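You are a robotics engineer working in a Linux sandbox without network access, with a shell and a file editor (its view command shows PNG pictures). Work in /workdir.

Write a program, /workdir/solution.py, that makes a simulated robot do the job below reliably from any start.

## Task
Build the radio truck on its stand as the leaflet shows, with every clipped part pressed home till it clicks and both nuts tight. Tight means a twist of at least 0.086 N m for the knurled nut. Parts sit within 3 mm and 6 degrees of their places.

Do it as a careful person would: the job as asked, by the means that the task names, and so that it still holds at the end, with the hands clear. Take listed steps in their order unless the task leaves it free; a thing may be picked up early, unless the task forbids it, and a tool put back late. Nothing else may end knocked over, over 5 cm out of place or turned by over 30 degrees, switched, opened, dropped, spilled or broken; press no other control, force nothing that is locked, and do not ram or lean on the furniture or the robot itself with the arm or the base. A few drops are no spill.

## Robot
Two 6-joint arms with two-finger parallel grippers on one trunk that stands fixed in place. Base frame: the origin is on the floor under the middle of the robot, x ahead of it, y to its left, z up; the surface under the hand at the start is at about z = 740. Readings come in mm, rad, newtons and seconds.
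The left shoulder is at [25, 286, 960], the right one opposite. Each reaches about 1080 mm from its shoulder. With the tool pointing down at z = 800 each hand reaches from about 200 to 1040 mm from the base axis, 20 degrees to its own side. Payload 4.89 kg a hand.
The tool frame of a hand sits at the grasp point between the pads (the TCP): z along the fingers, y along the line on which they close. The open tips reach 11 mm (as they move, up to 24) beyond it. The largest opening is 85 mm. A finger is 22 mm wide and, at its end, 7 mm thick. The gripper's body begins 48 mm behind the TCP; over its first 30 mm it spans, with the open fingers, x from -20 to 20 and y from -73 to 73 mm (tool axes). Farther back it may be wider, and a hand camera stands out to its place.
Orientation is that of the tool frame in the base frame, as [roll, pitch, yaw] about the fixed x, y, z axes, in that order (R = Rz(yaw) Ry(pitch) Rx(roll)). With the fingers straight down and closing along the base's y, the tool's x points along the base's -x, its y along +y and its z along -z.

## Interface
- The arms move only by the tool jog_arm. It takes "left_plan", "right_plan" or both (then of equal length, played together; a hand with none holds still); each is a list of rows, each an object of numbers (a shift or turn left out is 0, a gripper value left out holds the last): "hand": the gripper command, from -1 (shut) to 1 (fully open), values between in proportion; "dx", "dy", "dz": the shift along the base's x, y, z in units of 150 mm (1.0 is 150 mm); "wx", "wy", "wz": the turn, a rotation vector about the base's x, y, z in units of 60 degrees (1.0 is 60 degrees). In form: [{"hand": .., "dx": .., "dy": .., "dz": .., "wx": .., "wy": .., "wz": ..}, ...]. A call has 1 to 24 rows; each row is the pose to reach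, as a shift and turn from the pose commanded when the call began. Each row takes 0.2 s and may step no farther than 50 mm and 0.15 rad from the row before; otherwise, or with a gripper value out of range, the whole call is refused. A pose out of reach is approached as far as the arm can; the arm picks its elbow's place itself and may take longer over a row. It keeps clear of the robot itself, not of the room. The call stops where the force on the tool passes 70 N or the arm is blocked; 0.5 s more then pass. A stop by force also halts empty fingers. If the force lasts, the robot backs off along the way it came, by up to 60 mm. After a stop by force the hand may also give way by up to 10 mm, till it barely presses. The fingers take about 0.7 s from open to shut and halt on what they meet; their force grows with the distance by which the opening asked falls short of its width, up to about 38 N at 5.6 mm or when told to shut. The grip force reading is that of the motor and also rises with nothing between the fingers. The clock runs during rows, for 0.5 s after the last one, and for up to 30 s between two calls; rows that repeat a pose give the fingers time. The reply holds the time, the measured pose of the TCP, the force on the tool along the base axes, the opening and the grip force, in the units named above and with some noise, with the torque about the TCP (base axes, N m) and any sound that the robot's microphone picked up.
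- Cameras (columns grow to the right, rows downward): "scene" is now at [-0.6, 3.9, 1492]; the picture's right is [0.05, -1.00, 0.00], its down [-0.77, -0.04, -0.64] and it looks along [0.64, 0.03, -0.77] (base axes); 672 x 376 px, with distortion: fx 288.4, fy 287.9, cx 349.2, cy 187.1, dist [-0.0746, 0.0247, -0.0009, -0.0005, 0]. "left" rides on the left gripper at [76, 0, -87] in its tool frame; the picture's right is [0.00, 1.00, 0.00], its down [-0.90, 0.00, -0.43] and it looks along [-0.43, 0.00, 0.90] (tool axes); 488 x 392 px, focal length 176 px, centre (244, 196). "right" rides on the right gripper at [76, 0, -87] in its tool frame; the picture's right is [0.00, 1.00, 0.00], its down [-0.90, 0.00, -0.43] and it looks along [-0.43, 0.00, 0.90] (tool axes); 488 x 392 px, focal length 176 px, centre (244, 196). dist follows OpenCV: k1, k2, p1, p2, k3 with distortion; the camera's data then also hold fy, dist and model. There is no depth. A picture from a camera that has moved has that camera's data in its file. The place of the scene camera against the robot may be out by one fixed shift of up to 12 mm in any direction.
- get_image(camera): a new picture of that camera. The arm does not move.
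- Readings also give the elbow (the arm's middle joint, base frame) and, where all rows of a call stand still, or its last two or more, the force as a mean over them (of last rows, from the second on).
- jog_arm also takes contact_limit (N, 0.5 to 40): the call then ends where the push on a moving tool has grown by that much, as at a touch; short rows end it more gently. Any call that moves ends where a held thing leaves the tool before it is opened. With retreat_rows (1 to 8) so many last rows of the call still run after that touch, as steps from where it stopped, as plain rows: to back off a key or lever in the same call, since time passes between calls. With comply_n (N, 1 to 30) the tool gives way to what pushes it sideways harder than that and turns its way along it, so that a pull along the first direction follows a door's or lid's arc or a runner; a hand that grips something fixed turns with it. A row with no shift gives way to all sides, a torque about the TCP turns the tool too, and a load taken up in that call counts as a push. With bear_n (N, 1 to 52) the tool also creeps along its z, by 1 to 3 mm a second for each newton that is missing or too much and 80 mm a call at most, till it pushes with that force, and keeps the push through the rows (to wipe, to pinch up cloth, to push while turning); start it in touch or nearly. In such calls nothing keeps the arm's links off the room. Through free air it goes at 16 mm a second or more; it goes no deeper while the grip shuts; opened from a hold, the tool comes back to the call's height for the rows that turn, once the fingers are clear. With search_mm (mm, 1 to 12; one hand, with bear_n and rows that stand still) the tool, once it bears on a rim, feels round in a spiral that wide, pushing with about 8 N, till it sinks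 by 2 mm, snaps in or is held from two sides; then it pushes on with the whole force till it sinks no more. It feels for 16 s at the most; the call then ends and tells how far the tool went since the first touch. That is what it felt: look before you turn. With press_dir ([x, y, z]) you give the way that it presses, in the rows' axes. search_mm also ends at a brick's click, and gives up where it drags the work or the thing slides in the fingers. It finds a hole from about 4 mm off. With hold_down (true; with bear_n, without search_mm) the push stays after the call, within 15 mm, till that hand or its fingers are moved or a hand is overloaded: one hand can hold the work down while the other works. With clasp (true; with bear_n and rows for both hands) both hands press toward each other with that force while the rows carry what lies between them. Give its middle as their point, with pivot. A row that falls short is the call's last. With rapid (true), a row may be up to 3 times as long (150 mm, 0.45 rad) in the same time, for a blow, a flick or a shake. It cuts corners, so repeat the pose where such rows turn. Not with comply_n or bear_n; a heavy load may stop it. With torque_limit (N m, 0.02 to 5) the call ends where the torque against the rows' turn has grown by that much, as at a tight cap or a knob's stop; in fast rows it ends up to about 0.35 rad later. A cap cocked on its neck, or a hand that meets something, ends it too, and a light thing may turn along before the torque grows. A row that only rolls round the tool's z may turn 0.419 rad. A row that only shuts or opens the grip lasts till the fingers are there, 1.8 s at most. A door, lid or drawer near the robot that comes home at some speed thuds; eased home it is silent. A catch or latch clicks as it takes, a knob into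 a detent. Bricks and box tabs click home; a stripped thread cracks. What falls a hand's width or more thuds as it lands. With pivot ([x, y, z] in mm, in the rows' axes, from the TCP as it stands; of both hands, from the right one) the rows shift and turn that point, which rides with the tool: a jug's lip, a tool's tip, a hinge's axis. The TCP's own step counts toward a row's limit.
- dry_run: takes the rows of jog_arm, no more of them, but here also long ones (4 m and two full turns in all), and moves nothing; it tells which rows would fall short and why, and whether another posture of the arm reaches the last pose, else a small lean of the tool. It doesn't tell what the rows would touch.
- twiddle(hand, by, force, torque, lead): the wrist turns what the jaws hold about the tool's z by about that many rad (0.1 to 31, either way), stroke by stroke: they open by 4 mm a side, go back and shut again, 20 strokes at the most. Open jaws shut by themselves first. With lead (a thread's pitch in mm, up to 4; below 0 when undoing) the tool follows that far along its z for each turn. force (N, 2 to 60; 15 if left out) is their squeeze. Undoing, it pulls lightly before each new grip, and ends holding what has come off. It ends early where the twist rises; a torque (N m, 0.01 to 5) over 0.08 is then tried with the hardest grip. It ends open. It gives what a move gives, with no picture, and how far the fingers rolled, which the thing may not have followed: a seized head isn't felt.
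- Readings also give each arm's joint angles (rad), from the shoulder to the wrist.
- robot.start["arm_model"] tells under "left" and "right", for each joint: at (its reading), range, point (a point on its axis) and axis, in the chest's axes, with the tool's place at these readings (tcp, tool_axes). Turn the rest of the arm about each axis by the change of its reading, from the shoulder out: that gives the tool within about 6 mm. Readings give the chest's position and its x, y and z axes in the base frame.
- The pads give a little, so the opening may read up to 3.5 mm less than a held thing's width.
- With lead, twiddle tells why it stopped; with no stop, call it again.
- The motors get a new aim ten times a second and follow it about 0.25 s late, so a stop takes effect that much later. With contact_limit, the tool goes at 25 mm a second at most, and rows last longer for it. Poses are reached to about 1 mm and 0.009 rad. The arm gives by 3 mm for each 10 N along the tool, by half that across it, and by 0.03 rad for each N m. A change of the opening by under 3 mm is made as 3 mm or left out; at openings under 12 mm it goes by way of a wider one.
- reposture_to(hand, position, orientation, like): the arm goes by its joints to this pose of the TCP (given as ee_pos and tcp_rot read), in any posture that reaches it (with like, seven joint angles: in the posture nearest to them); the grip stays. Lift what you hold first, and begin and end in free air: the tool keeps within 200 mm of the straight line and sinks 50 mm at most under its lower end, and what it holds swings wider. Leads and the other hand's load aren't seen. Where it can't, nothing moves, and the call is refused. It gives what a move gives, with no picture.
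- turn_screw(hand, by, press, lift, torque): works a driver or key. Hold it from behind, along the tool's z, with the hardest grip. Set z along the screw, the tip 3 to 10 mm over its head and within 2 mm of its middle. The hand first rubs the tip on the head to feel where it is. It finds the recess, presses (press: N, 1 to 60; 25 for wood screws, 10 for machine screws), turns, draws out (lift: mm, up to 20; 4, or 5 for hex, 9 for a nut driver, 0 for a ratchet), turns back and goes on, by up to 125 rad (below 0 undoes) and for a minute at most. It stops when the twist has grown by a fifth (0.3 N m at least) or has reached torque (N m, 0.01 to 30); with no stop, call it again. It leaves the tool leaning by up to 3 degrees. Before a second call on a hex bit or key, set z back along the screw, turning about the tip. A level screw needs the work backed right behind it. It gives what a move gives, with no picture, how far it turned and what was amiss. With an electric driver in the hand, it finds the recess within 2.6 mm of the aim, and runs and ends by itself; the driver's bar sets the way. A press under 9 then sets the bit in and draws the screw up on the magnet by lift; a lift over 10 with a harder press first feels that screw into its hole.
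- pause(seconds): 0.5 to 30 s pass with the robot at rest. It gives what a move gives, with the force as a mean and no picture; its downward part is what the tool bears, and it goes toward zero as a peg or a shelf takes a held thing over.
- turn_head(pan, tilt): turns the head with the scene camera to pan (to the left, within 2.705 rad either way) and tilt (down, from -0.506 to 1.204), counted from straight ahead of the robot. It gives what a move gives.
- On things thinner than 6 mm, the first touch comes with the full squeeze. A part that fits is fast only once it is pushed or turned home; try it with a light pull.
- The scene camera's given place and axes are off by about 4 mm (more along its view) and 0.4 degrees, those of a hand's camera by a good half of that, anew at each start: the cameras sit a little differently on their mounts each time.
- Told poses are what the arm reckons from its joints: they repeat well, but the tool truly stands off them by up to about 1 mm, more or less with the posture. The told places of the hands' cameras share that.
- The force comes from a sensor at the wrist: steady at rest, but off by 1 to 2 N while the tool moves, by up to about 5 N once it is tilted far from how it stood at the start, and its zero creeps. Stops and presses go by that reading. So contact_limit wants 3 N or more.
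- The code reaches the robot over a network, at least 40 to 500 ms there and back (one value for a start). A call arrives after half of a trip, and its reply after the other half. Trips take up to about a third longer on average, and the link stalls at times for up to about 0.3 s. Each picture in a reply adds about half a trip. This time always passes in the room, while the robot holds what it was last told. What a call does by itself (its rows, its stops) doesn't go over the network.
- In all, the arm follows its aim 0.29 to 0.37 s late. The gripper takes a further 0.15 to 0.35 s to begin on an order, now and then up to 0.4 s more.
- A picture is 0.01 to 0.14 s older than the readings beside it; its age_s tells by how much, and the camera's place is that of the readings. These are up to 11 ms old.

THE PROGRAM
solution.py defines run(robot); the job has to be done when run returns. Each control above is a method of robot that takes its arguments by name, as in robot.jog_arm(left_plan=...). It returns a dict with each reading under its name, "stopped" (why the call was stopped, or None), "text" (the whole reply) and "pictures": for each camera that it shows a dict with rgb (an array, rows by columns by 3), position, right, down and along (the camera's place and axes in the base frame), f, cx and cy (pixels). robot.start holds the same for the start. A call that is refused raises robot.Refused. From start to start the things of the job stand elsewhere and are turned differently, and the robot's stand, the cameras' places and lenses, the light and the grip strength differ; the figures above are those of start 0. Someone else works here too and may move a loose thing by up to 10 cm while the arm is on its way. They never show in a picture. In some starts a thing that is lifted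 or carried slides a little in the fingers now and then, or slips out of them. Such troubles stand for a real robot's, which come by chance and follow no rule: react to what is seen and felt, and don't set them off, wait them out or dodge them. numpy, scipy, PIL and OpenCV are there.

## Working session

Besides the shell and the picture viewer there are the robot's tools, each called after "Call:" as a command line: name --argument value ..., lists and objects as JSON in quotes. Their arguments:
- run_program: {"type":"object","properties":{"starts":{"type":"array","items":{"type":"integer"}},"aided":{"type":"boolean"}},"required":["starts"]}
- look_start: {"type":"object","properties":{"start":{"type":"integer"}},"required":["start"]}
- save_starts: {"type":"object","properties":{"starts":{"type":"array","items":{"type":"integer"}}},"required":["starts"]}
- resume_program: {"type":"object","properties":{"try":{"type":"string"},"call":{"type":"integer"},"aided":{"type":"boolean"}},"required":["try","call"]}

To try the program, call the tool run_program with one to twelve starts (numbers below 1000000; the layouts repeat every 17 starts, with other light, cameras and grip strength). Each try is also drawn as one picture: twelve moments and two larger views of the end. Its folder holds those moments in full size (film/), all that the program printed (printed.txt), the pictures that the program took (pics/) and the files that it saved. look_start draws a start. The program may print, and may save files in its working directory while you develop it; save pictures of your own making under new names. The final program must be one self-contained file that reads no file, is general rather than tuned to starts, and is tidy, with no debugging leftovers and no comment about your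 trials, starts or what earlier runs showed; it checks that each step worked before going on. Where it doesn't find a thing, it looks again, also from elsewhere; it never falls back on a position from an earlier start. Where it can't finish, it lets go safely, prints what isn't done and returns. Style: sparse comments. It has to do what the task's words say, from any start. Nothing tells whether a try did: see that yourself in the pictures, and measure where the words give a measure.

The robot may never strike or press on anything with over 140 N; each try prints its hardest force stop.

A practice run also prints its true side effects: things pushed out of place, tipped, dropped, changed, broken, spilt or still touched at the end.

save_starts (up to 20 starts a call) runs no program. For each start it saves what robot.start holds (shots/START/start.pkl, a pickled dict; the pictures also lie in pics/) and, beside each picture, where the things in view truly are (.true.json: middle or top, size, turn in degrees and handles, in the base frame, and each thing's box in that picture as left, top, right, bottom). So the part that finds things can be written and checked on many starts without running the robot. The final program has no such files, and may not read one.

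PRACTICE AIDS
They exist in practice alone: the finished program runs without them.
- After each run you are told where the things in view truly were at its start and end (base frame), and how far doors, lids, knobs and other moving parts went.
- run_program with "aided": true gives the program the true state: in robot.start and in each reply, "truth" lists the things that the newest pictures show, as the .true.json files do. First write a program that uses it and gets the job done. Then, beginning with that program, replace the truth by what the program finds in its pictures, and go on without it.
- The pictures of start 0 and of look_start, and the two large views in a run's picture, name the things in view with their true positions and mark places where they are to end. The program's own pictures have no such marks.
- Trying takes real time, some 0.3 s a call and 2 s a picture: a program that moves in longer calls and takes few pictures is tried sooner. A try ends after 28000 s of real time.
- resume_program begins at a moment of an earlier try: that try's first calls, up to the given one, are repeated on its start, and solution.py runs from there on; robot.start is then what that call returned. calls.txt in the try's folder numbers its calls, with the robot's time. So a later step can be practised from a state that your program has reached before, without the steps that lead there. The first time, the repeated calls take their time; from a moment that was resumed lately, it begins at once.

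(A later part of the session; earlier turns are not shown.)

```bash
cd /workdir; cat src/j_build.py
```

```text
# ---------------------------------------------------------------- handling

SLIDES = [np.array([x, 0, z, 0, pitch, 0]) for x in (0, -4, 4) for z in (0, -4, 4, 8) for pitch in (0, -0.2, 0.2)]


class HeldFast(Trouble):
    """The given part does not come off the truck."""


def sag(thing):
    """How far a part can slide down and still hang in the fingers, beyond what the usual margins allow for."""
    return 100 * (thing.kind == 'aerial')


def under_fingers(tool, opening):
    """What the fingertips have met, as an obstacle."""
    tip = finger_tip(opening)
    return Solid([box(11, sided((opening / 2, opening / 2 + 7), side), (tip, tip + 3), ANY) for side in BOTH]), tool


class Handler(Looker):
    def pick(self, thing, plan):
        scene, arm, grasp = self.scene, plan.arm, plan.grasp
        tool = plan.start @ grasp.tool
        self.travel(arm, tool @ shift(z=-40), plan.opening)
        view = arm.look()
        fit = refine(thing.solid, thing.place, [view], (1.5, 1.5, 0.4, 0.005, 0.005, 0.02), (4, 3, 2, 2, 1.5), scene.round_about(thing))
        note('hover', view.index, difference(fit.place, thing.place) * [1, 1, 1, 57, 57, 57], f's{fit.support:.2f} l{fit.length:.0f}', np.round(agreement(thing.solid, fit.place, [view]), 2))
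        thing.examined = False
        if fit.length > 12 and (fit.support < 0.35 - 0.05 * thing.misses or distance(fit.place, thing.place) > 3):
            thing.misses += 1
            raise Trouble(f'the {thing.kind} has been moved')
        tool = pose(fit.place[:3, 3] - thing.place[:3, 3]) @ tool
        arm.settle(tool @ shift(z=-36))
        unloaded = arm.force[2]
        arm.move(tool, rest=1, contact_limit=6)
        if distance(arm.tool, tool) > 3:
            thing.bumps.append(under_fingers(arm.tool, plan.opening))
            arm.move(arm.aim @ shift(z=-30))
            raise Trouble(f'the fingers met something on the way to the {thing.kind}')
        short = apply(inverse(arm.tool), tool[:3, 3]) * (1, 0, 1)
        arm.grip(0)
        note('gripped', arm.opening, grasp.width, short, arm.force)
        if not -min(4.5, 0.3 * grasp.width) < arm.opening - grasp.width < 2.5:
            thing.bumps.append(under_fingers(arm.tool @ shift(z=-2), plan.opening))
            self.release(arm, plan.opening)
            raise Trouble(f'the fingers did not close on the {thing.kind}')
        if scene.on_truck(thing) and (arm.move(shift(z=6) @ tool, rest=5, contact_limit=7) or arm.force[2] < unloaded - 2.4):
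            note('fast', unloaded, arm.force)
            arm.move(tool, contact_limit=7)
            self.release(arm, plan.opening)
            raise HeldFast(thing)
        arm.load, thing.bumps = Load(thing, pose(short) @ inverse(grasp.tool), grasp.width), []
        scene.loose.remove(thing)
        arm.rise(25 + sag(thing))

    def release(self, arm, opening=None):
        load, arm.load = arm.load, None
        arm.grip(opening or loosened(load.width))
        arm.rise(45, way_out(arm.aim))

    def carry(self, arm, goal):
        """Brings the held part to a pose, high enough that it clears everything even if it slides down."""
        tool, height = goal @ inverse(arm.load.held), sag(arm.load.thing)
        self.travel(arm, shift(z=height) @ tool)
        if height and arm.move(tool, rest=2, contact_limit=4):
            raise Trouble('the load has met something')

    def sight_load(self, arm, view):
        """Finds where the held part now sits between the pads; it slides downward more readily than aside."""
        thing, held, _ = arm.load

        def merit(fit):
            moved = difference(fit.place, view.tool @ held)
            return fit.support + 0.3 * np.subtract(*agreement(thing.solid, fit.place, [view])) - 0.015 * np.linalg.norm(moved * (3, 3, 1, 20, 20, 20))

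        fits = [refine(thing.solid, view.tool @ nudged(held, slide), [view], (1.5, 0.3, 1.5, 0.02, 0.04, 0.02), (4, 3, 2, 2, 1.5), frame=view.tool[:3, :3])
                for slide in SLIDES]
        best = max(fits, key=lambda fit: merit(fit) + (0.05 + 4 / fit.length) * (fit is fits[0]))
        note('held', view.index, thing.kind, difference(inverse(view.tool) @ best.place, held) * [1, 1, 1, 57, 57, 57], f's{best.support:.2f} l{best.length:.0f}', np.round(agreement(thing.solid, best.place, [view]), 2), 'first' if best is fits[0] else 'SLID', f'{max(map(merit, fits)) - merit(fits[0]):.2f}')
        arm.load = arm.load._replace(held=inverse(view.tool) @ best.place)

    def put_down(self, arm, end):
        thing = arm.load.thing
        self.carry(arm, shift(z=25) @ end)
        self.sight_load(arm, arm.look())
        goal = end @ inverse(arm.load.held)
        arm.settle(shift(z=20) @ goal)
        arm.move(shift(z=-0.5) @ goal, contact_limit=4)
        note('put', fmt(inverse(self.scene.room) @ end), difference(arm.tool, goal)[:3], arm.force)
        self.release(arm)
        thing.place, thing.moves = end, thing.moves + 1
        self.scene.loose.append(thing)

    def let_down(self, arm, thing):
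        """Lowers a part that hangs from the fingers in an unknown way till it touches open ground."""
        scene = self.scene
        arm.move(at_height(arm.aim, scene.table + 250))
        for ends in free_spots(scene, thing, KINDS[thing.kind].ups[0]):
            tool = pose(apply(ends[0], thing.solid.middle) + 25 * EZ, swing(arm.aim[:3, 2], -EZ) @ arm.aim[:3, :3])
            if self.can_stand(arm, tool):
                self.go(arm, at_height(tool, scene.table + 250))
                arm.move(tool, contact_limit=3)
                return self.release(arm, loosened(arm.opening, 25))

    def lay_open(self, thing):
        """Lays a thing in the open and more nearly upright; if it is hemmed in, one of its neighbours instead."""
        scene = self.scene
        spaces = {other: gap(thing.solid, thing.place, other.solid, other.place, 70) for other in scene.loose if other is not thing and other.kind != 'aerial'}
        for one in [thing] + sorted((other for other in spaces if spaces[other] < 70), key=spaces.get):
            if not self.examine(one):
                return self.survey()
            if plan := plan_put_down(self.arms, scene, one):
                note('-- lay open', one.kind, plan.arm.name, fmt(plan.grasp.tool), plan.grasp.width, round(plan.cost, 1))
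                self.pick(one, plan)
                return self.put_down(plan.arm, plan.end)
            one.bumps = []
        thing.examined = False
        raise Trouble(f'there is no room to take the {thing.kind}')

    def free_hands(self):
        """Lifts the hands clear and lays down what they hold."""
        scene = self.scene
        scene.busy_hand = []
        for arm in sorted(self.arms, key=lambda arm: bool(arm.load or arm.lost)):
            if arm.aim[2, 3] < scene.table + 150:
                arm.rise(35)
            if arm.load and (end := resting_place(arm, scene)) is not None:
                self.put_down(arm, end)
            if thing := arm.lost or (arm.load and arm.load.thing):
                scene.fallen.add(thing.kind)
                scene.stale = True
                arm.grip(0)
                if arm.opening > 1.5:
                    self.let_down(arm, thing)
                arm.lost = arm.load = None


# ---------------------------------------------------------------- building

# A nut runs down so many mm in so many rad; it is turned in strokes (rad) up to a twist (N m) well above what counts as tight.
THREAD, NUT_TURN, STROKE, TIGHT = 4.4, 38, 2.6, 0.125


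class Builder(Handler):
    def sight_truck(self, view, screens=()):
        scene = self.scene
        fit = refine(scene.assembly(), scene.truck, [view], (2, 2, 0.3, 0.001, 0.001, 0.02), (5, 3, 2, 2, 1.5), screens)
        note('truck', difference(fit.place, scene.truck) * [1, 1, 1, 57, 57, 57], f's{fit.support:.2f} l{fit.length:.0f}')
        if fit.support < 0.25:
            scene.stale = True
            raise Trouble('the truck is not where it was')
        if fit.support > 0.35:
            scene.truck = fit.place

    def push(self, arm, forces):
        """Presses ever harder till a clip snaps; tells whether one did."""
        for force in forces:
            if 'snap' not in self.sounds:
                arm.bear(force)
                note('  borne', force, fmt(inverse(self.scene.truck) @ arm.tool), arm.force)
        arm.bear(2)
        return 'snap' in self.sounds

    def insert(self, arm, step, end):
        """Lowers the held part into its seat; tells whether it went in."""
        goal = self.scene.truck @ end @ inverse(arm.load.held)
        arm.settle(shift(z=step.entry + 2) @ goal)
        arm.bear(6, rest=6 + step.entry // 3)
        note('touch', difference(arm.tool, goal)[:3], arm.force)
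        if arm.tool[2, 3] - goal[2, 3] > step.catch and 'snap' not in self.sounds:
            arm.bear(8, search_mm=3)
            note('SEARCHED', difference(arm.tool, goal)[:3], arm.force)
        entered = arm.tool[2, 3] - goal[2, 3] <= step.catch
        return self.push(arm, range(11, step.force + 1, 3) if entered else ()) or entered

    def press_home(self, thing):
        """Presses a fitted part from above with the shut fingertips; tells whether it snapped in."""
        scene = self.scene
        place = scene.truck @ thing.place
        summit = apply(place, EZ * (200 - thing.solid.cast(200 * EZ, -EZ[None])[0][0]))
        stances = [(arm, upright(summit + (finger_tip(0) + 2) * EZ, yaw)) for arm in self.arms for yaw in range(0, 360, 30)]
        costs = [stance_cost(arm, tool, 0, 0, scene, scene.obstacles(), EZ) + distance(arm.aim, tool) / 100 for arm, tool in stances]
        if thing.kind == 'aerial' or not np.isfinite(min(costs)):
            return False
        arm, tool = stances[np.argmin(costs)]
        self.travel(arm, shift(z=35) @ tool, 0)
        arm.settle(shift(z=10) @ tool)
        arm.move(shift(z=-8) @ tool, contact_limit=4)
        note('fingertips', difference(arm.tool, tool)[:3] + (0, 0, 2), arm.force)
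        snapped = self.push(arm, range(12, 41, 4))
        arm.rise(40)
        return snapped

    def tighten(self, nut):
        """Runs a nut down its stud till the twist rises as soon as it is turned; tells whether it is tight.

        The open fingers would brush the nut's neighbours, so they take it by its upper end and go back above them, stroke by stroke.
        """
        scene = self.scene
        centre = apply(scene.truck, nut.place[:3, 3])
        others = [(solid, place) for solid, place in scene.obstacles() if np.linalg.norm(place[:3, 3] - centre) > 1]
        arm = min(self.arms, key=lambda arm: np.linalg.norm(arm.aim[:3, 3] - centre))
        tools = [upright(centre + (finger_tip(15.6) + 1.7) * EZ, yaw) for yaw in range(0, 360, 10)]
        tools = [tool for tool in tools if (joints := arm.solve(tool)) is not None and abs(joints[5] + STROKE / 2) < 1.5]
        if not tools:
            raise Trouble('the nut is out of reach')
        tool = max(tools, key=lambda tool: min(clearance(gripper(25), tool @ turn(EZ, yaw), others) for yaw in (0, np.degrees(STROKE))))
        self.travel(arm, shift(z=35) @ tool, 24)
        rolled = 0.0
        for _ in range(round(2 * NUT_TURN / STROKE)):
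            arm.move(shift(z=7) @ tool, 24)
            arm.move(shift(z=2.5 * max(0, 1 - rolled / NUT_TURN)) @ tool, rest=1, contact_limit=5)
            stroke = abs(arm.ask('twiddle', hand=arm.name, by=STROKE, force=15, torque=TIGHT, lead=0.05)['fingers rolled'])
            note('twiddled', stroke, fmt(inverse(scene.truck) @ arm.tool), arm.opening, arm.force) if stroke < 2.5 or abs(arm.opening - 24.7) > 1.5 else 0
            tight, rolled, arm.aim = 'torque' in (arm.stopped or '') and stroke < 0.3, rolled + stroke, arm.tool
            missed = arm.opening < 8
            if arm.opening < 20:
                arm.grip(24)
            arm.move(shift(z=7) @ arm.aim)
            if tight or missed:
                break
        note('rolled', round(rolled, 1))
        arm.rise(35)
        if tight and rolled < 0.7 * NUT_TURN and not self.is_seated(nut):
            raise Stuck('a nut jams on its stud')
        return tight

    def hold_down(self, arm):
        """The other hand bears on the body, opposite the aerial's socket, so that it cannot rock and lever off its stoppers."""
        scene, helper = self.scene, self.other(arm)
        point = apply(scene.truck, np.array([-55, -28, DECK + 6]))
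        scene.busy_hand = [(gripper(13), arm.aim), (arm.load.thing.solid, arm.aim @ arm.load.held)]
        lean = pose(point) @ turn(scene.truck[:3, 1], -20 * np.sign(scene.truck[:3, 0] @ (arm.tool[:3, 3] - point)))
        tools = [lean @ upright(finger_tip(0) * EZ, yaw) for yaw in range(0, 360, 30)]
        tool = min(tools, key=lambda tool: stance_cost(helper, tool, 0, 0, scene, scene.obstacles(), EZ))
        self.go(helper, shift(z=15) @ tool, 0, 1)
        scene.busy_hand = []
        helper.move(shift(z=-12) @ tool, contact_limit=3)
        helper.bear(7, hold_down=True)
        note('holding', fmt(inverse(scene.truck) @ helper.tool), helper.force)

    def mount(self, step, thing, plan):
        """Takes a part, sets it into its seat and lets it go."""
        scene, arm = self.scene, plan.arm
        seat = inverse(scene.truck) @ plan.end
        end = shift(z=THREAD * (step.kind == 'nut')) @ seat
        note('-- mount', step.kind, arm.name, fmt(plan.grasp.tool), plan.grasp.width, round(plan.cost, 1))
        hides_truck = step.kind == 'body'
        if hides_truck:
            self.sight_truck(self.look_from(arm, shift(z=step.entry + 10) @ plan.end @ plan.grasp.tool))
        self.pick(thing, plan)
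        self.carry(arm, scene.truck @ shift(z=step.entry + 10) @ end)
        if step.kind == 'aerial':
            self.hold_down(arm)
        self.sounds.discard('snap')
        for attempt in range(3):
            view = arm.look()
            self.sight_load(arm, view)
            if attempt or not hides_truck:
                self.sight_truck(view, [(thing.solid, view.tool @ arm.load.held)])
            if self.insert(arm, step, end):
                break
            arm.move(scene.truck @ shift(z=step.entry + 10) @ end @ inverse(arm.load.held), rest=2)
        else:
            raise Trouble(f'the {step.kind} does not go into its seat')
        self.release(arm)
        thing.place = seat
        scene.fitted[step] = thing
        if step.kind == 'aerial':
            self.other(arm).rise(40)

    def is_seated(self, thing):
        """Whether a fitted part is seen in its place: from where the hand is, or else from all round."""
        scene = self.scene
        place = scene.truck @ thing.place
        screens = [(solid, other) for solid, other in scene.built() if not np.allclose(other, place)]
        views = [min(self.arms, key=lambda arm: distance(arm.aim, place)).look()]
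        for again in (False, True):
            views = again and self.close_views(Thing(thing.kind, place)) or views
            fit = refine(thing.solid, place, views, (3, 3, 3 if again else 1, 0.05, 0.05, 0.05), screens=screens)
            error = difference(fit.place, place)
            note('seated', thing.kind, views[0].index, error * [1, 1, 1, 57, 57, 57], f's{fit.support:.2f} l{fit.length:.0f}', self.sounds)
            if fit.length > 15 and fit.support > 0.45 - 0.1 * again and np.linalg.norm(error[:3]) < 2.8 and np.linalg.norm(error[3:]) < 0.09:
                return True
        return False

    def secure(self, step, trust_touch):
        """Presses or screws a seated part home; tells whether it is as it should be."""
        thing = self.scene.fitted[step]
        if step.force:
            return 'snap' in self.sounds or self.press_home(thing)
        return self.tighten(thing) if step.kind == 'nut' else trust_touch or self.is_seated(thing)

    def take_off(self, step):
        """Lays a part that did not go home down again. One that looks the same upside down is tried the other way up."""
        scene = self.scene
        thing = scene.fitted.pop(step)
        note('!! TAKE OFF', thing.kind)
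        thing.place, thing.examined = scene.truck @ thing.place, thing.kind == 'nut'
        if thing.kind in ('bumper', 'lamp bar'):
            thing.place, thing.turns = thing.place @ turn(EX, 180), thing.turns[thing.turns[:, 2, 2] > 0]
        scene.loose.append(thing)
        scene.fallen.add(thing.kind)
        self.lay_open(thing)

    def bring(self, step):
        """Mounts a step's part, or does the next thing that makes this possible."""
        scene = self.scene
        if scene.stale:
            self.survey()
        if cluttering := in_the_way(step, scene):
            return self.lay_open(cluttering[0])
        thing = self.locate(step.kind)
        if plan := plan_move(self.arms, scene, thing, seatings(step, scene), SEAT_ASLANT if step.kind == 'aerial' else SEAT):
            return self.mount(step, thing, plan)
        self.lay_open(thing)

    def mend(self):
        """After a clip has popped: the clipped parts within reach are pressed again, or fitted anew if they have left their places."""
        scene = self.scene
        level = DECK - 5 if any(step.kind == 'body' for step in scene.fitted) else 0
        for step, thing in list(scene.fitted.items()):
            if step.force and step.seat[2, 3] > level and step.kind != 'motor':
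                self.sounds.discard('snap')
                if self.is_seated(thing):
                    self.press_home(thing)
                else:
                    del scene.fitted[step]
                    scene.fallen.add(step.kind)
                    scene.stale = True

    def fit(self, step):
        scene, troubled, removals = self.scene, False, 0
        for attempt in range(24):
            for arm in self.arms if attempt % 6 == 0 else ():
                arm.balked = []
            try:
                if troubled:
                    self.free_hands()
                troubled = False
                if step not in scene.fitted:
                    self.bring(step)
                elif self.secure(step, removals > 1):
                    return
                else:
                    removals += 1
                    self.take_off(step)
            except HeldFast as fast:
                thing = fast.args[0]
                if thing.kind == step.kind and distance(thing.place, scene.truck @ step.seat) < 5:
                    scene.loose.remove(thing)
                    scene.fitted[step] = Thing(step.kind, step.seat)
                    self.sounds.add('snap')
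            except Trouble as trouble:
                note('!! TROUBLE', trouble)
                troubled = True
        scene.fitted.pop(step, None)
        raise Stuck(f'the {step.kind} could not be fitted')

    def get_bearings(self):
        for _ in range(4):
            if not self.surveys:
                with contextlib.suppress(Trouble):
                    self.scene = Scene(self.find_truck())
                    self.survey()
        if not self.surveys:
            raise Stuck('the truck and its parts could not be surveyed')

    def undone(self):
        return [step for step in STEPS if not self.scene or step not in self.scene.fitted]

    def build(self):
        self.get_bearings()
        for _ in range(len(STEPS) + 6):
            for step in self.undone()[:1]:
                checkpoint(self, STEPS.index(step))
                self.fit(step)
                if 'pop' in self.sounds:
                    self.sounds.discard('pop')
                    with contextlib.suppress(Trouble):
                        self.mend()

    def withdraw(self):
        """Lays down what the hands still hold and takes them well away from the truck."""
        for _ in range(3 * bool(self.scene)):
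            with contextlib.suppress(Trouble):
                self.free_hands()
                for arm in self.arms:
                    self.park(arm)
                return
```

```bash
cd /workdir; grep -n "" runs/045_start203/calls.txt | awk '$2>385 && $2<420' | cut -c1-200 | head -40; cat runs/045_start203/printed.txt | tail -20; cat src/d_arm.py
```

```text
199:199 396.1 s dry_run
200:200 400.0 s jog_arm
201:201 401.7 s jog_arm
202:202 401.8 s dry_run
203:203 406.3 s jog_arm
204:204 406.4 s get_image
205:205 407.5 s jog_arm
206:206 409.8 s jog_arm
207:207 411.3 s jog_arm
208:208 412.4 s jog_arm
209:209 412.5 s dry_run
210:210 415.4 s jog_arm
211:211 415.5 s get_image
212:212 417.0 s jog_arm
213:213 418.7 s jog_arm
214:214 419.8 s jog_arm
Traceback (most recent call last):
  File "solution.py", line 2169, in run
    go(k)
    ^^
NameError: name 'go' is not defined


# ---------------------------------------------------------------- the arms

DOWN = turn(EY, 180)
WIDEST, ROWS = 85.3, 22


class Trouble(Exception):
    """A step did not go as planned; it can be tried anew."""


class Stuck(Exception):
    """The job cannot go on."""


# What a hand holds, where in the tool's frame, and how wide it is between the pads.
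Load = collections.namedtuple('Load', 'thing held width')


class Arm:
    def __init__(self, robot, name, sounds):
        self.robot, self.name, self.sounds = robot, name, sounds
        self.side = 1 if name == 'left' else -1
        model = robot.start['arm_model'][name]
        chest = pose(robot.start['chest position'], np.transpose(robot.start['chest axes']))
        self.moving = [i for i, (low, high) in enumerate(model['range']) if high > low]
        self.zero, self.limits = np.array(model['at'])[self.moving], np.array(model['range'])[self.moving]
        self.points = apply(chest, np.array(model['point'])[self.moving])
        self.axes = unit(np.array(model['axis'])[self.moving] @ chest[:3, :3].T)
        self.home = chest @ pose(model['tcp'], Rotation.from_matrix(np.transpose(model['tool_axes'])).as_matrix())
        self.mount, self.load, self.lost, self.balked = np.zeros(6), None, None, []
        self.parking = upright((340, 400 * self.side, 1270))
        self.read(robot.start)
        self.aim = self.tool

    def read(self, reply):
        def reading(key):
            return np.array(reply[f'{self.name}_{key}'], float)

        self.tool = pose(reading('ee_pos'), Rotation.from_euler('xyz', reading('tcp_rot')).as_matrix())
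        self.joints, self.force = reading('joint angles')[self.moving], reading('wrist_force')
        self.opening, self.stopped = float(reading('opening')), reply['stopped']

    def ask(self, control, **arguments):
        try:
            reply = getattr(self.robot, control)(**arguments)
        except self.robot.Refused as refusal:
            raise Trouble(f'the robot refused a move: {refusal}') from refusal
        self.read(reply)
        self.sounds.update(sound for line in reply['text'].splitlines() if line.startswith('heard') for sound in ('snap', 'pop') if sound in line)
        return reply

    def chain(self, joints):
        """The tool's pose and the joints' points and axes."""
        moved, points, axes = np.eye(4), [], []
        for point, axis, turned in zip(self.points, self.axes, rotation(self.axes * (joints - self.zero)[:, None])):
            points.append(apply(moved, point))
            axes.append(moved[:3, :3] @ axis)
            moved = moved @ pose(point - turned @ point, turned)
        return moved @ self.home, np.array(points), np.array(axes)

    def solve(self, goal, joints=None):
        """The joint angles for a pose of the tool, with the arm's posture kept; None where there are none."""
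        joints = (self.zero if joints is None else joints).copy()
        for _ in range(25):
            tool, points, axes = self.chain(joints)
            twist = (swing(tool[:3, 2], goal[:3, 2]) @ tool[:3, :3]).T @ goal[:3, :3]
            roll = np.arctan2(twist[1, 0], twist[0, 0])
            joints[5] += roll * (axes[5] @ tool[:3, 2])
            error = difference(goal, tool @ turn(EZ, np.degrees(roll)))
            if np.linalg.norm(error * (1, 1, 1, 300, 300, 300)) < 0.3:
                joints[5] = (joints[5] + np.pi) % (2 * np.pi) - np.pi
                inside = (joints > self.limits[:, 0] + 0.04).all() and (joints < self.limits[:, 1] - 0.04).all()
                folded = joints[2] > 2.76 - 0.45 * max(0, joints[3] - 4.1) or joints[3] + joints[4] > 6.2
                return joints if inside and not folded and joints[2] > 0.3 and 0.4 < joints[4] < np.pi - 0.4 else None
            step = np.linalg.lstsq(np.c_[np.cross(axes, tool[:3, 3] - points), axes].T, error, rcond=None)[0]
            joints += step / max(1, abs(step).max() / 0.5)
        return None

    def line(self, start, goal):
        """Poses along a straight line, turning the way that the joints allow."""
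        first, last = self.solve(start), self.solve(goal)
        small = np.linalg.norm(difference(goal, start)[3:]) < 0.5
        if not small and (first is None or last is None):
            raise Trouble('a pose is out of reach')
        for count in itertools.count(max(1, int(np.ceil(distance(start, goal) / 45)))):
            shares = np.arange(1, count + 1) / count
            poses = [nudged(start, share * difference(goal, start)) for share in shares]
            if not small:
                for share, between in zip(shares[:-1], poses):
                    between[:3, :3] = self.chain(first + share * (last - first))[0][:3, :3]
            if max(np.linalg.norm(difference(a, b)[3:]) for a, b in itertools.pairwise([start] + poses)) < 0.14:
                return poses

    def rows(self, poses, **grip):
        """The poses as the rows of a plan; a turn goes on past the half without jumping round."""
        steps = np.array([difference(p, self.aim) for p in poses])
        for last, turned in itertools.pairwise(steps[:, 3:]):
            if last @ turned < -4:
                turned *= 1 - 2 * np.pi / np.linalg.norm(turned)
        steps /= np.repeat((150, np.pi / 3), 3)
        return {f'{self.name}_plan': [dict(zip(('dx', 'dy', 'dz', 'wx', 'wy', 'wz'), step.tolist()), **grip) for step in steps]}

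    def can_follow(self, poses):
        try:
            return len(poses) < 4 or 'fall short' not in self.robot.dry_run(**self.rows(poses[::-1 - (len(poses) - 1) // ROWS][::-1]))['text']
        except self.robot.Refused:
            return False

    def shuns(self, tool):
        """Whether the arm has lately failed to get to such a pose."""
        return any(distance(tool, other) < 70 and angle(tool[:3, 2], other[:3, 2]) < 20 for other in self.balked)

    def follow(self, poses, opening=None, rest=0, **options):
        """Moves through the poses and stays at the last for some rows; returns why it stopped, if it did."""
        poses = poses + poses[-1:] * rest
        grip = {} if opening is None else {'hand': float(np.clip(2 * opening / WIDEST - 1, -1, 1))}
        for first in range(0, len(poses), ROWS):
            self.ask('jog_arm', **self.rows(poses[first:first + ROWS], **grip), **options)
            self.aim = poses[first:first + ROWS][-1]
            if np.linalg.norm(difference(self.tool, self.aim) * (1, 1, 1, 90, 90, 90)) > 4 or self.stopped or 'bear_n' in options:
                note('  off aim', difference(self.tool, self.aim) * [1, 1, 1, 57, 57, 57], self.force) if not self.stopped and 'bear_n' not in options else 0
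                self.aim = self.tool
            if self.load and (self.opening < max(self.load.width - 4.5, 0.7 * self.load.width) or 'left the tool' in (self.stopped or '')):
                self.lost, self.load = self.load.thing, None
                raise Trouble(f'the {self.lost.kind} has slipped in the fingers')
            if self.stopped:
                break
        return self.stopped

    def move(self, goal, opening=None, rest=0, **options):
        return self.follow(self.line(self.aim, goal), opening, rest, **options)

    def rise(self, height, direction=EZ):
        self.move(pose(height * direction) @ self.aim, rest=1)
        self.aim = self.tool

    def settle(self, goal):
        """In free air: steers the measured pose onto the goal."""
        self.move(goal, rest=1)
        error = difference(goal, self.tool)
        if np.linalg.norm(error[:3]) > 1.2 or np.linalg.norm(error[3:]) > 0.015:
            self.aim = self.tool
            self.move(goal, rest=1)
            note('settled', error * [1, 1, 1, 57, 57, 57], difference(self.tool, goal) * [1, 1, 1, 57, 57, 57])

    def bear(self, force, rest=4, **options):
        self.follow([self.aim], rest=rest, bear_n=force, press_dir=[0, 0, -1], **options)

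    def grip(self, opening):
        self.follow([self.aim], opening)

    def look(self):
        return View(self.robot.get_image(camera=self.name)['pictures'][self.name], self.mount, self.tool, self.opening)


def upright(position, yaw=0.0, tilt=0.0):
    """The tool pointing down; a tilt leans it so that its camera comes lower and looks flatter."""
    return pose(position) @ turn(EZ, yaw) @ turn(EY, -tilt) @ DOWN


def viewpoint(target, yaw, tilt, height, aside=0):
    """The pose from which the camera, at this height above the target, sees it just beyond the fingers."""
    tool = upright((0, 0, 0), yaw, tilt)
    sight = tool[:3, :3] @ (-0.27, np.tan(np.radians(aside)), 1)
    return pose(target + sight * height / sight[2] - apply(tool, CAMERA[:3, 3])) @ tool
```

```bash
cd /workdir; cat src/h_grasp.py
```

```text
# ---------------------------------------------------------------- choosing a grasp

# The tool's pose counts from the part.
Grasp = collections.namedtuple('Grasp', 'tool width cost seats')
Plan = collections.namedtuple('Plan', 'arm grasp start end opening cost')
# How a part is let go: the most that the hand may lean against it at rest, the cost of each degree, and how far (mm) it may fall.
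Manner = collections.namedtuple('Manner', 'most_lean lean_cost fall')
SEAT, SEAT_ASLANT, LAY, DROP, TUMBLE = Manner(26, 0.125, 0), Manner(56, 0.125, 0), Manner(72, 0.04, 5), Manner(72, 0.04, 20), Manner(170, 0.15, 20)
OFFSETS = list(itertools.product((0, 2, 4), np.arange(-7.5, 8, 2.5)))


def loosened(width, by=4.5):
    return min(max(width + by, 12.5), WIDEST)


@functools.cache
def grasps(kind):
    found = []
    for axis, width, point, depth, cost in KINDS[kind].pinches:
        for side, degrees, (less, slide) in itertools.product(BOTH, np.arange(0, 360, 7.5), OFFSETS):
            along = rotation(np.radians(degrees) * axis) @ (EX if axis[2] else -EZ)
            axes = np.c_[np.cross(side * axis, along), side * axis, along]
            tool = pose(point + axes @ (slide, 0, depth - less - finger_tip(width)), axes)
            found.append(Grasp(tool, width, cost + 0.4 * less + 0.2 * abs(slide) + 0.02 * slide ** 2, not cost))
    return found


@functools.cache
def hold_cost(kind, index):
    """What speaks against a grasp by itself: pads that hardly meet the part, or a hand that meets it elsewhere."""
    tool, width = grasps(kind)[index][:2]
    pad = np.stack(np.meshgrid(np.arange(-10, 10.1), [width / 2 - 0.7], finger_tip(width) - np.arange(1, 30)), -1).reshape(-1, 3)
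    area = min((SOLIDS[kind].depth(apply(tool, pad * (1, side, 1))) < 0).sum() for side in BOTH)
    return 30 / area if area >= 8 and gap(gripper(round(width + 3)), tool, SOLIDS[kind], np.eye(4)) > 0.5 else np.inf


@functools.cache
def hand_points(opening):
    hand = gripper(opening)
    return np.vstack([hand.probes[hand.probes[:, 2] > -12][::2], hand.corners[ConvexHull(hand.corners).vertices]])


def above(height, tools, opening):
    """For many poses of the tool at once, how far the hand stays above a relief."""
    points = hand_points(round(opening)) @ tools[:, :3, :3].transpose(0, 2, 1) + tools[:, None, :3, 3]
    return (points[..., 2] - height(points)).min(1)


def reaches(arm, tool, scene, retreat):
    return not arm.shuns(tool) and all(arm_clearance(arm, pose(away) @ tool, scene) > 0 for away in (0 * EZ, 45 * retreat, 45 * retreat + 45 * EZ))


def stance_cost(arm, tool, width, opening, scene, obstacles, retreat):
    """What speaks against gripping here and leaving along the retreat; infinite where the hand does not fit."""
    room, berth = 5.0, 5 + BERTH
    for back, spread in ((0, opening), (0, width), (12, opening), (30, opening), (55, opening)):
        hand = gripper(round(spread)), pose(back * retreat) @ tool
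        room, berth = clearance(*hand, obstacles, room), clearance(*hand, aerials(obstacles), berth)
        if room < 0.4:
            return np.inf
    cost = 2.5 / room + 0.5 * (5 + BERTH - berth)
    return cost + 0.1 * arm.solve(tool)[5] ** 2 if reaches(arm, tool, scene, retreat) else np.inf


def way_out(tool):
    """Straight up, unless one finger is under the part."""
    return -tool[:3, 2] if abs(tool[2, 1]) > 0.3 else EZ


def propped(solid, end, grasp, manner):
    """A resting pose, tipped up on an edge so that the hand leans less, and that tip as a share of what would overturn the part."""
    along, corners, centre = (end @ grasp.tool)[:3, 2], apply(end, solid.corners), apply(end, solid.skin[0].mean(0))
    lowest, ahead, lean = corners[:, 2].min(), unit(along * (1, 1, 0)), angle(along, -EZ)
    footing = ((corners[corners[:, 2] < lowest + 0.5] - centre) @ ahead).max()
    overturn = max(1, np.degrees(np.arctan2(footing, centre[2] - lowest)))
    tip = max(0, min(lean - 35, 0.6 * overturn - 6, 350 / max(footing, 1)), (lean - 55) * (manner is TUMBLE))
    tipped = pose(centre) @ turn(np.cross(EZ, ahead), tip) @ pose(-centre) @ end
    return shift(z=lowest - apply(tipped, solid.corners)[:, 2].min()) @ tipped, tip / overturn


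def best_end(arm, thing, grasp, scene, obstacles, ends, height, manner):
    """The cheapest of some end poses, and its cost."""
    risk, opening = 0, loosened(grasp.width)
    if manner.fall:
        ends, (risk, *_) = zip(*(propped(thing.solid, end, grasp, manner) for end in ends))
    tools = np.array(ends) @ grasp.tool
    room = above(height, tools, opening)
    lifts = (1 - room).clip(0, manner.fall)
    costs = [(stance_cost(arm, shift(z=lift) @ tool, grasp.width, opening, scene, obstacles, way_out(tool)) + 0.4 * lift + RANDOM.uniform(0, manner.fall / 5),
              shift(z=lift) @ end) for end, tool, lift, free in zip(ends, tools, lifts, room + lifts > 0) if free and tool[2, 2] < -0.55]
    cost, end = min([(np.inf, None)] + costs, key=lambda entry: entry[0])
    return cost + 8 * np.clip(risk - 0.6, 0, 1), end


def plan_move(arms, scene, thing, ends, manner, skew=0):
    """The best way to take a thing and to bring it to one of these poses at one place; None where there is none.

    With a skew, the hand leans toward the truck by so many degrees more than the thing, which follows as the jaws shut.
    """
    obstacles, kind = scene.obstacles(thing), thing.kind
    here, there = scene.relief(obstacles + thing.bumps, thing.middle), scene.relief(obstacles, apply(ends[0], thing.solid.middle))
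    tools, widths, costs, seats = (np.array(column) for column in zip(*grasps(kind)))
    inward = turn(unit(np.cross(EZ, scene.truck[:3, 3] - thing.middle)), skew)
    starts = pose(thing.middle) @ inward @ pose(-thing.middle) @ thing.place @ thing.turns
    first, last = (np.degrees(np.arccos((-places[:, 2, :3] @ tools[:, :3, 2].T).clip(-1, 1))) for places in (starts, ends[:1]))
    costs = np.where((first < 58) & (last < manner.most_lean) & (seats | (manner.fall > 0)), costs + (first / 25) ** 2 + manner.lean_cost * last, np.inf)
    order = np.argsort(costs, None)[:np.isfinite(costs).sum()]

    def options():
        for chunk in range(0, len(order), 400):
            which, index = np.unravel_index(order[chunk:chunk + 400], costs.shape)
            free = np.zeros(len(index), bool)
            for width in set(widths[index]):
                same = widths[index] == width
                free[same] = above(here, starts[which[same]] @ tools[index[same]], loosened(width, 7)) > 0.3
            yield from ((costs[i, j], i, j) for i, j in zip(which[free], index[free]) if np.isfinite(hold_cost(kind, j)))

    @functools.cache
    def within_reach(arm, which, index):
        tool = starts[which] @ tools[index]
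        return reaches(arm, tool, scene, -tool[:3, 2])

    ending = functools.cache(lambda arm, index: best_end(arm, thing, grasps(kind)[index], scene, obstacles, ends, there, manner))
    best, weighed = Plan(None, None, None, None, None, np.inf), 0
    for cost, which, index in options():
        if cost + 1.3 > best.cost or weighed > (150 if best.arm else 1000):
            break
        grasp = grasps(kind)[index]
        tool = starts[which] @ grasp.tool
        for arm in arms:
            total = cost + hold_cost(kind, index) + max(0, arm.side * (scene.truck[1, 3] - thing.middle[1])) / 100
            if total + 1 < best.cost and within_reach(arm, which, index - index % len(OFFSETS) + len(OFFSETS) // 2):
                weighed += 1
                for opening, price in ((loosened(grasp.width, 14), 0), (loosened(grasp.width, 7), 1.5)):
                    if total + price + 1 < best.cost and gap(gripper(round(opening)), tool, thing.solid, thing.place) > 1:
                        taking = total + price + stance_cost(arm, tool, grasp.width, opening, scene, obstacles + thing.bumps, -tool[:3, 2])
                        if taking + 0.5 < best.cost:
                            leaving, end = ending(arm, index)
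                            best = min(best, Plan(arm, grasp, starts[which], end, opening, taking + leaving), key=lambda plan: plan.cost)
    return best if best.arm else None


def seatings(step, scene):
    """The poses in which a part is in its seat."""
    same = [same for same in KINDS[step.kind].turns if same[2, 2] > 0.999]
    return scene.truck @ step.seat @ np.array(same[::1 + len(same) // 24])


def free_spots(scene, thing, up):
    """Open places on level ground, best first: for each, the poses there in which the thing has this side up."""
    corner, cell = np.array([-540, -270]), 3
    free = np.zeros((150, 340), np.uint8)
    free[1:-1, 1:-1] = 1
    cv2.rectangle(free, *((BOARD_SPAN - corner) // cell).tolist(), 0)
    outlines = [points for points, _ in FIXTURES.pieces[1:] + [box(165, 85, 1, ANY)]]
    outlines += [apply(inverse(scene.board) @ other.place, other.solid.corners) for other in scene.loose if other is not thing]
    for points in outlines:
        cv2.fillConvexPoly(free, cv2.convexHull(((points[:, :2] - corner) / cell).astype(np.int32)), 0)
    room = cv2.distanceTransform(free, cv2.DIST_L2, 5) * cell
    spots = np.stack(np.meshgrid(np.arange(-480, 430, 12), np.arange(-210, 150, 12)), -1).reshape(-1, 2)
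    lying = np.array([turn(EZ, yaw) @ pose(axes=swing(up, EZ)) @ pose(-thing.solid.middle) for yaw in range(0, 360, 30)])

    def room_at(points):
        cells = ((points - corner) / cell).astype(int).clip(0, np.array(free.shape[::-1]) - 1)
        return room[cells[..., 1], cells[..., 0]]

    margins = np.array([room_at(spots[:, None] + apply(place, thing.solid.skin[0][:150])[:, :2]).min(1) for place in lying])
    away = np.linalg.norm(spots - apply(inverse(scene.board), thing.middle)[:2], axis=1)
    outlying = 0.05 * (abs(spots[:, 0]) - 330).clip(0) + 0.1 * (540 - scene.board[0, 3] - spots[:, 1]).clip(0)
    merits = np.where(margins.max(0) > 10, np.minimum(margins.max(0), 50) - 0.04 * away - outlying, -np.inf)
    while np.isfinite(merits.max()):
        best = merits.argmax()
        base = apply(scene.board, np.r_[spots[best], 0])
        base[2] = scene.floor(base) - apply(lying[0], thing.solid.corners)[:, 2].min()
        yield pose(base, scene.board[:3, :3]) @ lying[margins[:, best] > max(10, 0.5 * min(margins[:, best].max(), 50))]
        merits[np.linalg.norm(spots - spots[best], axis=1) < 120] = -np.inf


def plan_put_down(arms, scene, thing):
    """A way to lay a thing in the open, as nearly upright as it can be turned in one go.

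    Where laying it down gets it no further, it is turned as far as the hand can lean and left to tip over.
    """
    now = uprightness(thing)
    ups = sorted((up for up in KINDS[thing.kind].ups if up[2] > now - 0.3), key=lambda up: (-round(up[2], 2), -up @ thing.place[2, :3]))
    tries = [(up, LAY) for up in ups]
    if now < 0.9 and thing.kind != 'aerial':
        tries.insert(sum(up[2] > now + 0.2 for up in ups) if thing.moves % 3 == 2 else len(tries), (EZ, TUMBLE))
    for skew, (up, manner) in itertools.product((0, 14), tries):
        for ends in itertools.islice(free_spots(scene, thing, up), 2):
            if plan := plan_move(arms, scene, thing, ends, manner, skew):
                return plan
    return None


def in_the_way(step, scene):
    """The loose things that lie on the truck, or that a part which juts out over the chassis would cover or hem in."""
    solid, seat = SOLIDS[step.kind], scene.truck @ step.seat
    return [thing for thing in scene.loose if thing.kind != step.kind and (scene.on_truck(thing) or solid.high[1] > 36 and any(
        gap(thing.solid, shift(z=lift) @ thing.place, solid, seat, 30) < (28 if thing.solid.radius < 60 else 5) for lift in (0, 20, 40, 60)))]


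def resting_place(arm, scene):
    """Where the thing in a hand can be laid down as it is held; None where there is no such place."""
    thing, held, width = arm.load
    thing.place, grasp = arm.aim @ held, Grasp(inverse(held), width, 0, False)
    obstacles = scene.obstacles()
    ups = [min(KINDS[thing.kind].turns[:, :3, :3] @ up, key=grasp.tool[:3, 2].dot) for up in KINDS[thing.kind].ups]
    for manner, up in itertools.product((LAY, DROP), sorted(ups, key=grasp.tool[:3, 2].dot)):
        for ends in itertools.islice(free_spots(scene, thing, up), 4):
            _, end = best_end(arm, thing, grasp, scene, obstacles, ends, scene.relief(obstacles, apply(ends[0], thing.solid.middle)), manner)
            if end is not None:
                return end
    return None
```

```bash
cd /workdir; cat src/i_look.py; cat dev/rec.py
```

```text
# ---------------------------------------------------------------- looking

MOST_SURVEYS = 16


class Looker:
    def __init__(self, robot):
        self.sounds = set()
        self.arms = [Arm(robot, 'left', self.sounds), Arm(robot, 'right', self.sounds)]
        self.scene, self.surveys = None, 0

    def other(self, arm):
        return self.arms[arm is self.arms[0]]

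    def park(self, arm):
        if distance(arm.aim, arm.parking) > 5:
            self.go(arm, arm.parking, WIDEST)

    def travel(self, arm, goal, opening=None):
        self.park(self.other(arm))
        self.go(arm, goal, opening, 2)

    def go(self, arm, goal, opening=None, rest=0):
        if opening is not None and abs(opening - arm.opening) > 3:
            if lift := next((lift for lift in range(0, 150, 15) if fingers_free(shift(z=lift) @ arm.aim, self.scene.obstacles())), 0):
                arm.rise(lift)
            arm.grip(opening)
        way = next(filter(arm.can_follow, itertools.islice(ways(arm, self.scene, goal), 12)), None)
        if way is None or arm.follow(way, opening, rest) or distance(arm.tool, goal) > 40:
            arm.balked.append(goal)
            raise Trouble(f'the {arm.name} arm has no clear way' if way is None else f'the {arm.name} arm was stopped on its way')

    def can_stand(self, arm, tool):
        return not arm.shuns(tool) and fingers_free(tool, self.scene.obstacles()) and arm_clearance(arm, tool, self.scene) > 5

    def look_from(self, arm, tool):
        self.travel(arm, tool, WIDEST)
        return arm.look()

    def tour(self, arm, stations):
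        """A view from the first pose of each station at which the arm can stand."""
        tools = [next((tool for tool in station if self.can_stand(arm, tool)), None) for station in stations]
        return [self.look_from(arm, tool) for tool in tools if tool is not None]

    def find_truck(self):
        chassis = SOLIDS['chassis']
        table = 740.0
        grid = np.stack(np.meshgrid(np.arange(300, 950, 3.0), np.arange(-450, 450, 3.0), [table - TABLE]), -1)[:, :, 0]
        for x, y in ((480, 200), (400, 170), (560, 260)):
            for arm in self.arms:
                arm.move(at_height(arm.aim, table + 310), WIDEST)
                arm.move(upright((x, y * arm.side, table + 310)), rest=1)
            views = [arm.look() for arm in self.arms]
            places = [search(chassis, GREY, [EZ], point, views, lambda _: table - TABLE + chassis.low[2], 2000, 0)[0][1]
                      for point in blobs(GREY, grid, views, 60, 5)]
            scores = [np.subtract(*agreement(chassis, place, views)) for place in places]
            if max(scores, default=0) > 0.5:
                place = places[np.argmax(scores)]
                return place if place[0, 1] > 0 else place @ turn(EZ, 180)
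        raise Trouble('the chassis is not to be seen')

    def round_truck(self, arm):
        stations = ((-140, 20, 180), (-85, 28, 165), (-30, 0, 260), (25, 15, 185), (80, 28, 165), (135, 0, 200))
        return self.tour(arm, [[viewpoint(self.scene.truck[:3, 3], arm.side * (yaw - less * np.sign(yaw)), tilt, height + more)
                                for more in (0, 60) for less in (0, 15, 30)] for yaw, tilt, height in stations])

    def over_bench(self, arm, varied, wide):
        stations = []
        for row, y in enumerate((-245, -95, 55, 205)[1 - wide:]):
            for x in (90, 245, 400, 555)[:3 + wide][::1 - 2 * (row % 2)]:
                dx, dy, yaw = RANDOM.uniform(-50, 50, 3) * varied
                stations.append([pose(apply(self.scene.room, np.array([share * dx - arm.side * x, y + share * dy, height]))) @
                                 turn(EX, lean * arm.side) @ turn(EZ, share * yaw) @ DOWN
                                 for height in (165, 210) for share in (1, 0) for lean in (0, 10, 20)])
        return self.tour(arm, stations)

    def calibrate(self, arm, views):
        """Views of the chassis from all round place both it and the camera on its mount."""
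        def best_of(guesses, reaches):
            fits = []
            for place, mount in guesses:
                arm.mount[:] = (*mount, 0, 0, 0)
                place = pose((*place[:2, 3], self.scene.table - TABLE), levelled(place)[:3, :3])
                fit = refine(SOLIDS['chassis'], place, views, (9, 9, 0.7, 0.001, 0.001, 0.1), reaches + (4, 3, 3, 2, 2, 2, 1.5), calibrate=True)
                fits.append((fit, arm.mount.copy()))
            return max(fits, key=lambda entry: entry[0].support)

        rough, mount = best_of([(self.scene.truck @ turn(EZ, yaw), (0, 0, z)) for yaw in (0, -2.5, 2.5) for z in (0, -6, 6)], (9, 9, 7, 6, 5))
        rough, mount = best_of([(rough.place @ turn(EZ, yaw), mount[:3]) for yaw in (0, 180)], (7, 5))
        best, arm.mount[:] = best_of([(rough.place, mount[:3] + change) for change in itertools.product((0, -2.5, 2.5), (0, -2.5, 2.5), (0, -4, 4))], (5,))
        self.scene.set_up(best.place)
        note('calibrated', arm.name, fmt(best.place), round(best.support, 2), arm.mount * [1, 1, 1, 57, 57, 57])

    def follow_truck(self, views):
        """Finds the truck again, should its stand have been shifted."""
        scene, assembly = self.scene, self.scene.assembly()
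        best = Fit(scene.truck, 0, 0)
        for x, y in sorted(itertools.product(range(-48, 49, 12), repeat=2), key=np.linalg.norm):
            if best.support < 0.42:
                fit = refine(assembly, scene.truck @ shift(x, y), views[::2], (9, 9, 0.3, 0.001, 0.001, 0.05), (9, 7, 5, 3, 2, 1.5))
                best = max(best, fit, key=lambda fit: fit.support)
        note('followed truck', difference(best.place, scene.truck) * [1, 1, 1, 57, 57, 57], round(best.support, 2))
        if best.support > 0.35:
            scene.truck = best.place
            scene.board = levelled(best.place) if distance(best.place, scene.board) > 3 else scene.board

    def survey(self, wide=False):
        scene, views, first = self.scene, [], not self.surveys
        if self.surveys > MOST_SURVEYS:
            raise Stuck('parts go missing again and again')
        for arm in self.arms[::-1]:
            near = self.round_truck(arm)
            if first:
                self.calibrate(arm, near)
            elif not views:
                self.follow_truck(near)
            views += near + self.over_bench(arm, not first, wide)
        if first:
            scene.room = scene.board = levelled(refine(FIXTURES, scene.board, views, (0.3, 0.3, 0.1, 0.001, 0.001, 0.01), screens=scene.built()).place)
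            find_leaflet(scene, views)
        take_stock(scene, views, 0 if first else 1 + wide)
        self.surveys, scene.stale = self.surveys + 1, False
        note('SURVEY', views[0].index, views[-1].index, [(t.kind, apply(inverse(self.scene.room), t.middle).round().astype(int).tolist()) for t in self.scene.loose])

    def viewpoints(self, arm, thing):
        """Up to three poses that show a thing from close by and from well apart."""
        yaws, tilts, asides, mores = np.array(list(itertools.product(range(-180, 180, 15), (22, 10, 0), (0, -15, 15, -30, 30), (0, 45, 90)))).T
        tools = [viewpoint(thing.middle, yaw, tilt, 135 + 0.6 * thing.solid.radius + more, aside) for yaw, tilt, aside, more in zip(yaws, tilts, asides, mores)]
        eyes = np.array([apply(tool, CAMERA[:3, 3]) for tool in tools])
        sights, screens = unit(eyes - thing.middle), self.scene.round_about(thing)
        costs = 0.5 * (22 - tilts) + 0.4 * abs(asides) + 0.4 * mores + 0.05 * abs(yaws + 20 * arm.side) + RANDOM.uniform(0, 3, len(tools))
        marks = apply(thing.place, thing.solid.skin[0][:40])

        @functools.cache
        def hindrance(index):
            if not self.can_stand(arm, tools[index]):
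                return np.inf
            hidden = [solid.cast(apply(inverse(place), eyes[index]), (marks - eyes[index]) @ place[:3, :3])[0] < 0.98 for solid, place in screens]
            return 60 * np.any(hidden, axis=0).mean()

        chosen, apart = [], np.full(len(tools), 60.0)
        for _ in range(3):
            possible = (index for index in np.argsort(costs - apart) if apart[index] > 15 and np.isfinite(hindrance(index)))
            best = min(itertools.islice(possible, 20), key=lambda index: costs[index] - apart[index] + hindrance(index), default=None)
            if best is not None:
                chosen.append(tools[best])
                apart = np.minimum(apart, np.degrees(np.arccos((sights @ sights[best]).clip(-1, 1))))
        chosen.sort(key=lambda tool: arm.solve(tool)[5])
        return chosen if arm.joints[5] < 0 else chosen[::-1]

    def close_views(self, thing):
        for arm in sorted(self.arms, key=lambda arm: arm.side * (self.scene.truck[1, 3] - thing.middle[1])):
            if len(tools := self.viewpoints(arm, thing)) > 1:
                return [self.look_from(arm, tool) for tool in tools]
        return []

    def examine(self, thing):
        """Tells whether the thing is there, and notes exactly how it and its close neighbours lie."""
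        scene = self.scene
        if not thing.examined:
            views = self.close_views(thing)
            found = views and identify(thing, scene, views)
            note('examine', thing.kind, [v.index for v in views], *([fmt(inverse(scene.room) @ found.place), f's{found.support:.2f} m{found.match:.2f}', 'moved', round(np.linalg.norm(thing.middle - Thing(thing.kind, found.place).middle), 1)] if found else []))
            if found and convincing(thing, found, scene) and not outdone(thing, found, scene, views):
                thing.move_to(found.place)
                thing.examined = True
                for other in scene.loose:
                    if not other.examined and gap(thing.solid, thing.place, other.solid, other.place, 45) < 45:
                        if convincing(other, found := identify(other, scene, views), scene):
                            other.move_to(found.place)
            else:
                scene.mistaken.append(thing)
                scene.loose.remove(thing)
        return thing.examined

    def locate(self, kind):
        for attempt in range(6):
            if attempt:
                self.survey(wide=attempt > 1)
            things = [thing for thing in self.scene.loose if thing.kind == kind]
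            if things and self.examine(best := max(things, key=lambda thing: round(uprightness(thing), 1) + 0.01 * thing.examined)):
                return best
        raise Stuck(f'the {kind} is not to be found')

import warnings; warnings.simplefilter('ignore', UserWarning)
import pickle, time, traceback, os, json, copy
np.set_printoptions(precision=1, suppress=True, linewidth=170)
LOG = []
NOTES = open('notes.txt', 'w')
def fmt(T): return f"{T[:3,3].round(1)} {Rotation.from_matrix(T[:3,:3]).as_euler('xyz',True).round(1)}"
def note(*a): print(f'[{COUNT[0]}]', *[' '.join(str(x).split()).replace('[ ', '[') for x in a], file=NOTES, flush=True)
COUNT = [0]
class Proxy:
    def __init__(self, robot): self.r = robot; self.start = robot.start; self.Refused = robot.Refused
    def __getattr__(self, name):
        f = getattr(self.r, name)
        def call(**kw):
            reply = f(**kw); COUNT[0] += 1; self.last = reply
            extra = {k: v for k, v in kw.items() if not k.endswith('_plan') and k not in ('camera', 'press_dir', 'hand')}
            lines = [l for l in reply['text'].split('\n') if l and not l.startswith(('left', 'right', 'time', 'chest', 'head', 'stopped', 'truth', 'hardest press', 'stops so far'))]
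            if name == 'dry_run': lines = [l for l in reply['text'].split('\n') if 'short' in l]
            if name == 'get_image': lines = [l for l in lines if 'heard' in l]
            why = (reply['stopped'] or '').replace('the force on the tool changed by as much as was asked','').split('; the comm')[0][:200]
            if why.startswith('stopped in row') and why.endswith('hand): '): why = ''
            if why or lines: note('   >', name, extra, why, '|', ' '.join(lines)[:600])
            return reply
        return call
_plain_look = Arm.look
def _look(self):
    view = _plain_look(self); reply = self.robot.last
    view.index = len(LOG)
    pic = dict(reply['pictures'][self.name]); pic['rgb'] = cv2.imencode('.png', np.asarray(pic['rgb']))[1]
    LOG.append(dict(hand=self.name, pic=pic, tool=self.tool, opening=self.opening, truth=reply.get('truth'), joints=self.joints, call=COUNT[0], state=state(K[0]) if K[0].scene else None))
    return view
Arm.look = _look
K = [None]
def _t(t): return (t.kind, t.place.copy(), t.examined, t.turns)
def _u(t): x = Thing(t[0], t[1]); x.examined = t[2]; x.turns = t[3] if len(t) > 3 else x.turns; return x
def state(k):
    sc = k.scene
    return dict(call=COUNT[0], truck=sc.truck, room=sc.room, board=sc.board, fallen=set(sc.fallen), table=sc.table, walls=sc.walls.pieces, loose=[_t(t) for t in sc.loose], fitted=[_t(t) for t in sc.fitted.values()], steps=[STEPS.index(s) for s in sc.fitted], mistaken=[_t(t) for t in sc.mistaken],
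                arms=[{f: copy.copy(getattr(a, f)) for f in ('mount', 'aim', 'tool', 'joints', 'opening')} for a in k.arms], loads=[a.load and (_t(a.load.thing), a.load.held, a.load.width) for a in k.arms])
def unstate(k, st):
    sc = k.scene = Scene(st['truck']); sc.room, sc.table, sc.walls = st['room'], st['table'], Solid(st['walls'], 40)
    sc.board, sc.fallen = st.get('board', st['room']), st.get('fallen', set())
    sc.loose, sc.fitted, sc.mistaken = ([_u(t) for t in st[key]] for key in ('loose', 'fitted', 'mistaken'))
    sc.fitted = dict(zip([STEPS[i] for i in st.get('steps', range(19))], sc.fitted)); k.surveys = 1
    for a, f, l in zip(k.arms, st['arms'], st['loads']): a.__dict__.update(f); a.load = l and Load(_u(l[0]), l[1], l[2])
def dump(k):
    pickle.dump(dict(log=LOG, mount={a.name: a.mount for a in k.arms}, start={key: v for key, v in k.arms[0].robot.start.items() if key != 'pictures'}), open('log.pkl', 'wb'))
def checkpoint(k, name):
    st = dict(state(k), start={key: v for key, v in k.arms[0].robot.start.items() if key != 'pictures'})
    pickle.dump(st, open(f'cp_{name}.pkl', 'wb')); note('======== checkpoint', name, STEPS[name].kind if name in range(len(STEPS)) else '', f'cpu {time.process_time():.0f}')
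def restore(robot, path):
    st = pickle.load(open(path.split(':')[0], 'rb'))
    if ':' in path: st = dict(st['log'][int(path.split(':')[1])]['state'], start=st['start'])
    COUNT[0] = st['call']
    robot.start = st['start']; k = K[0] = Builder(robot); unstate(k, st)
    return k
```

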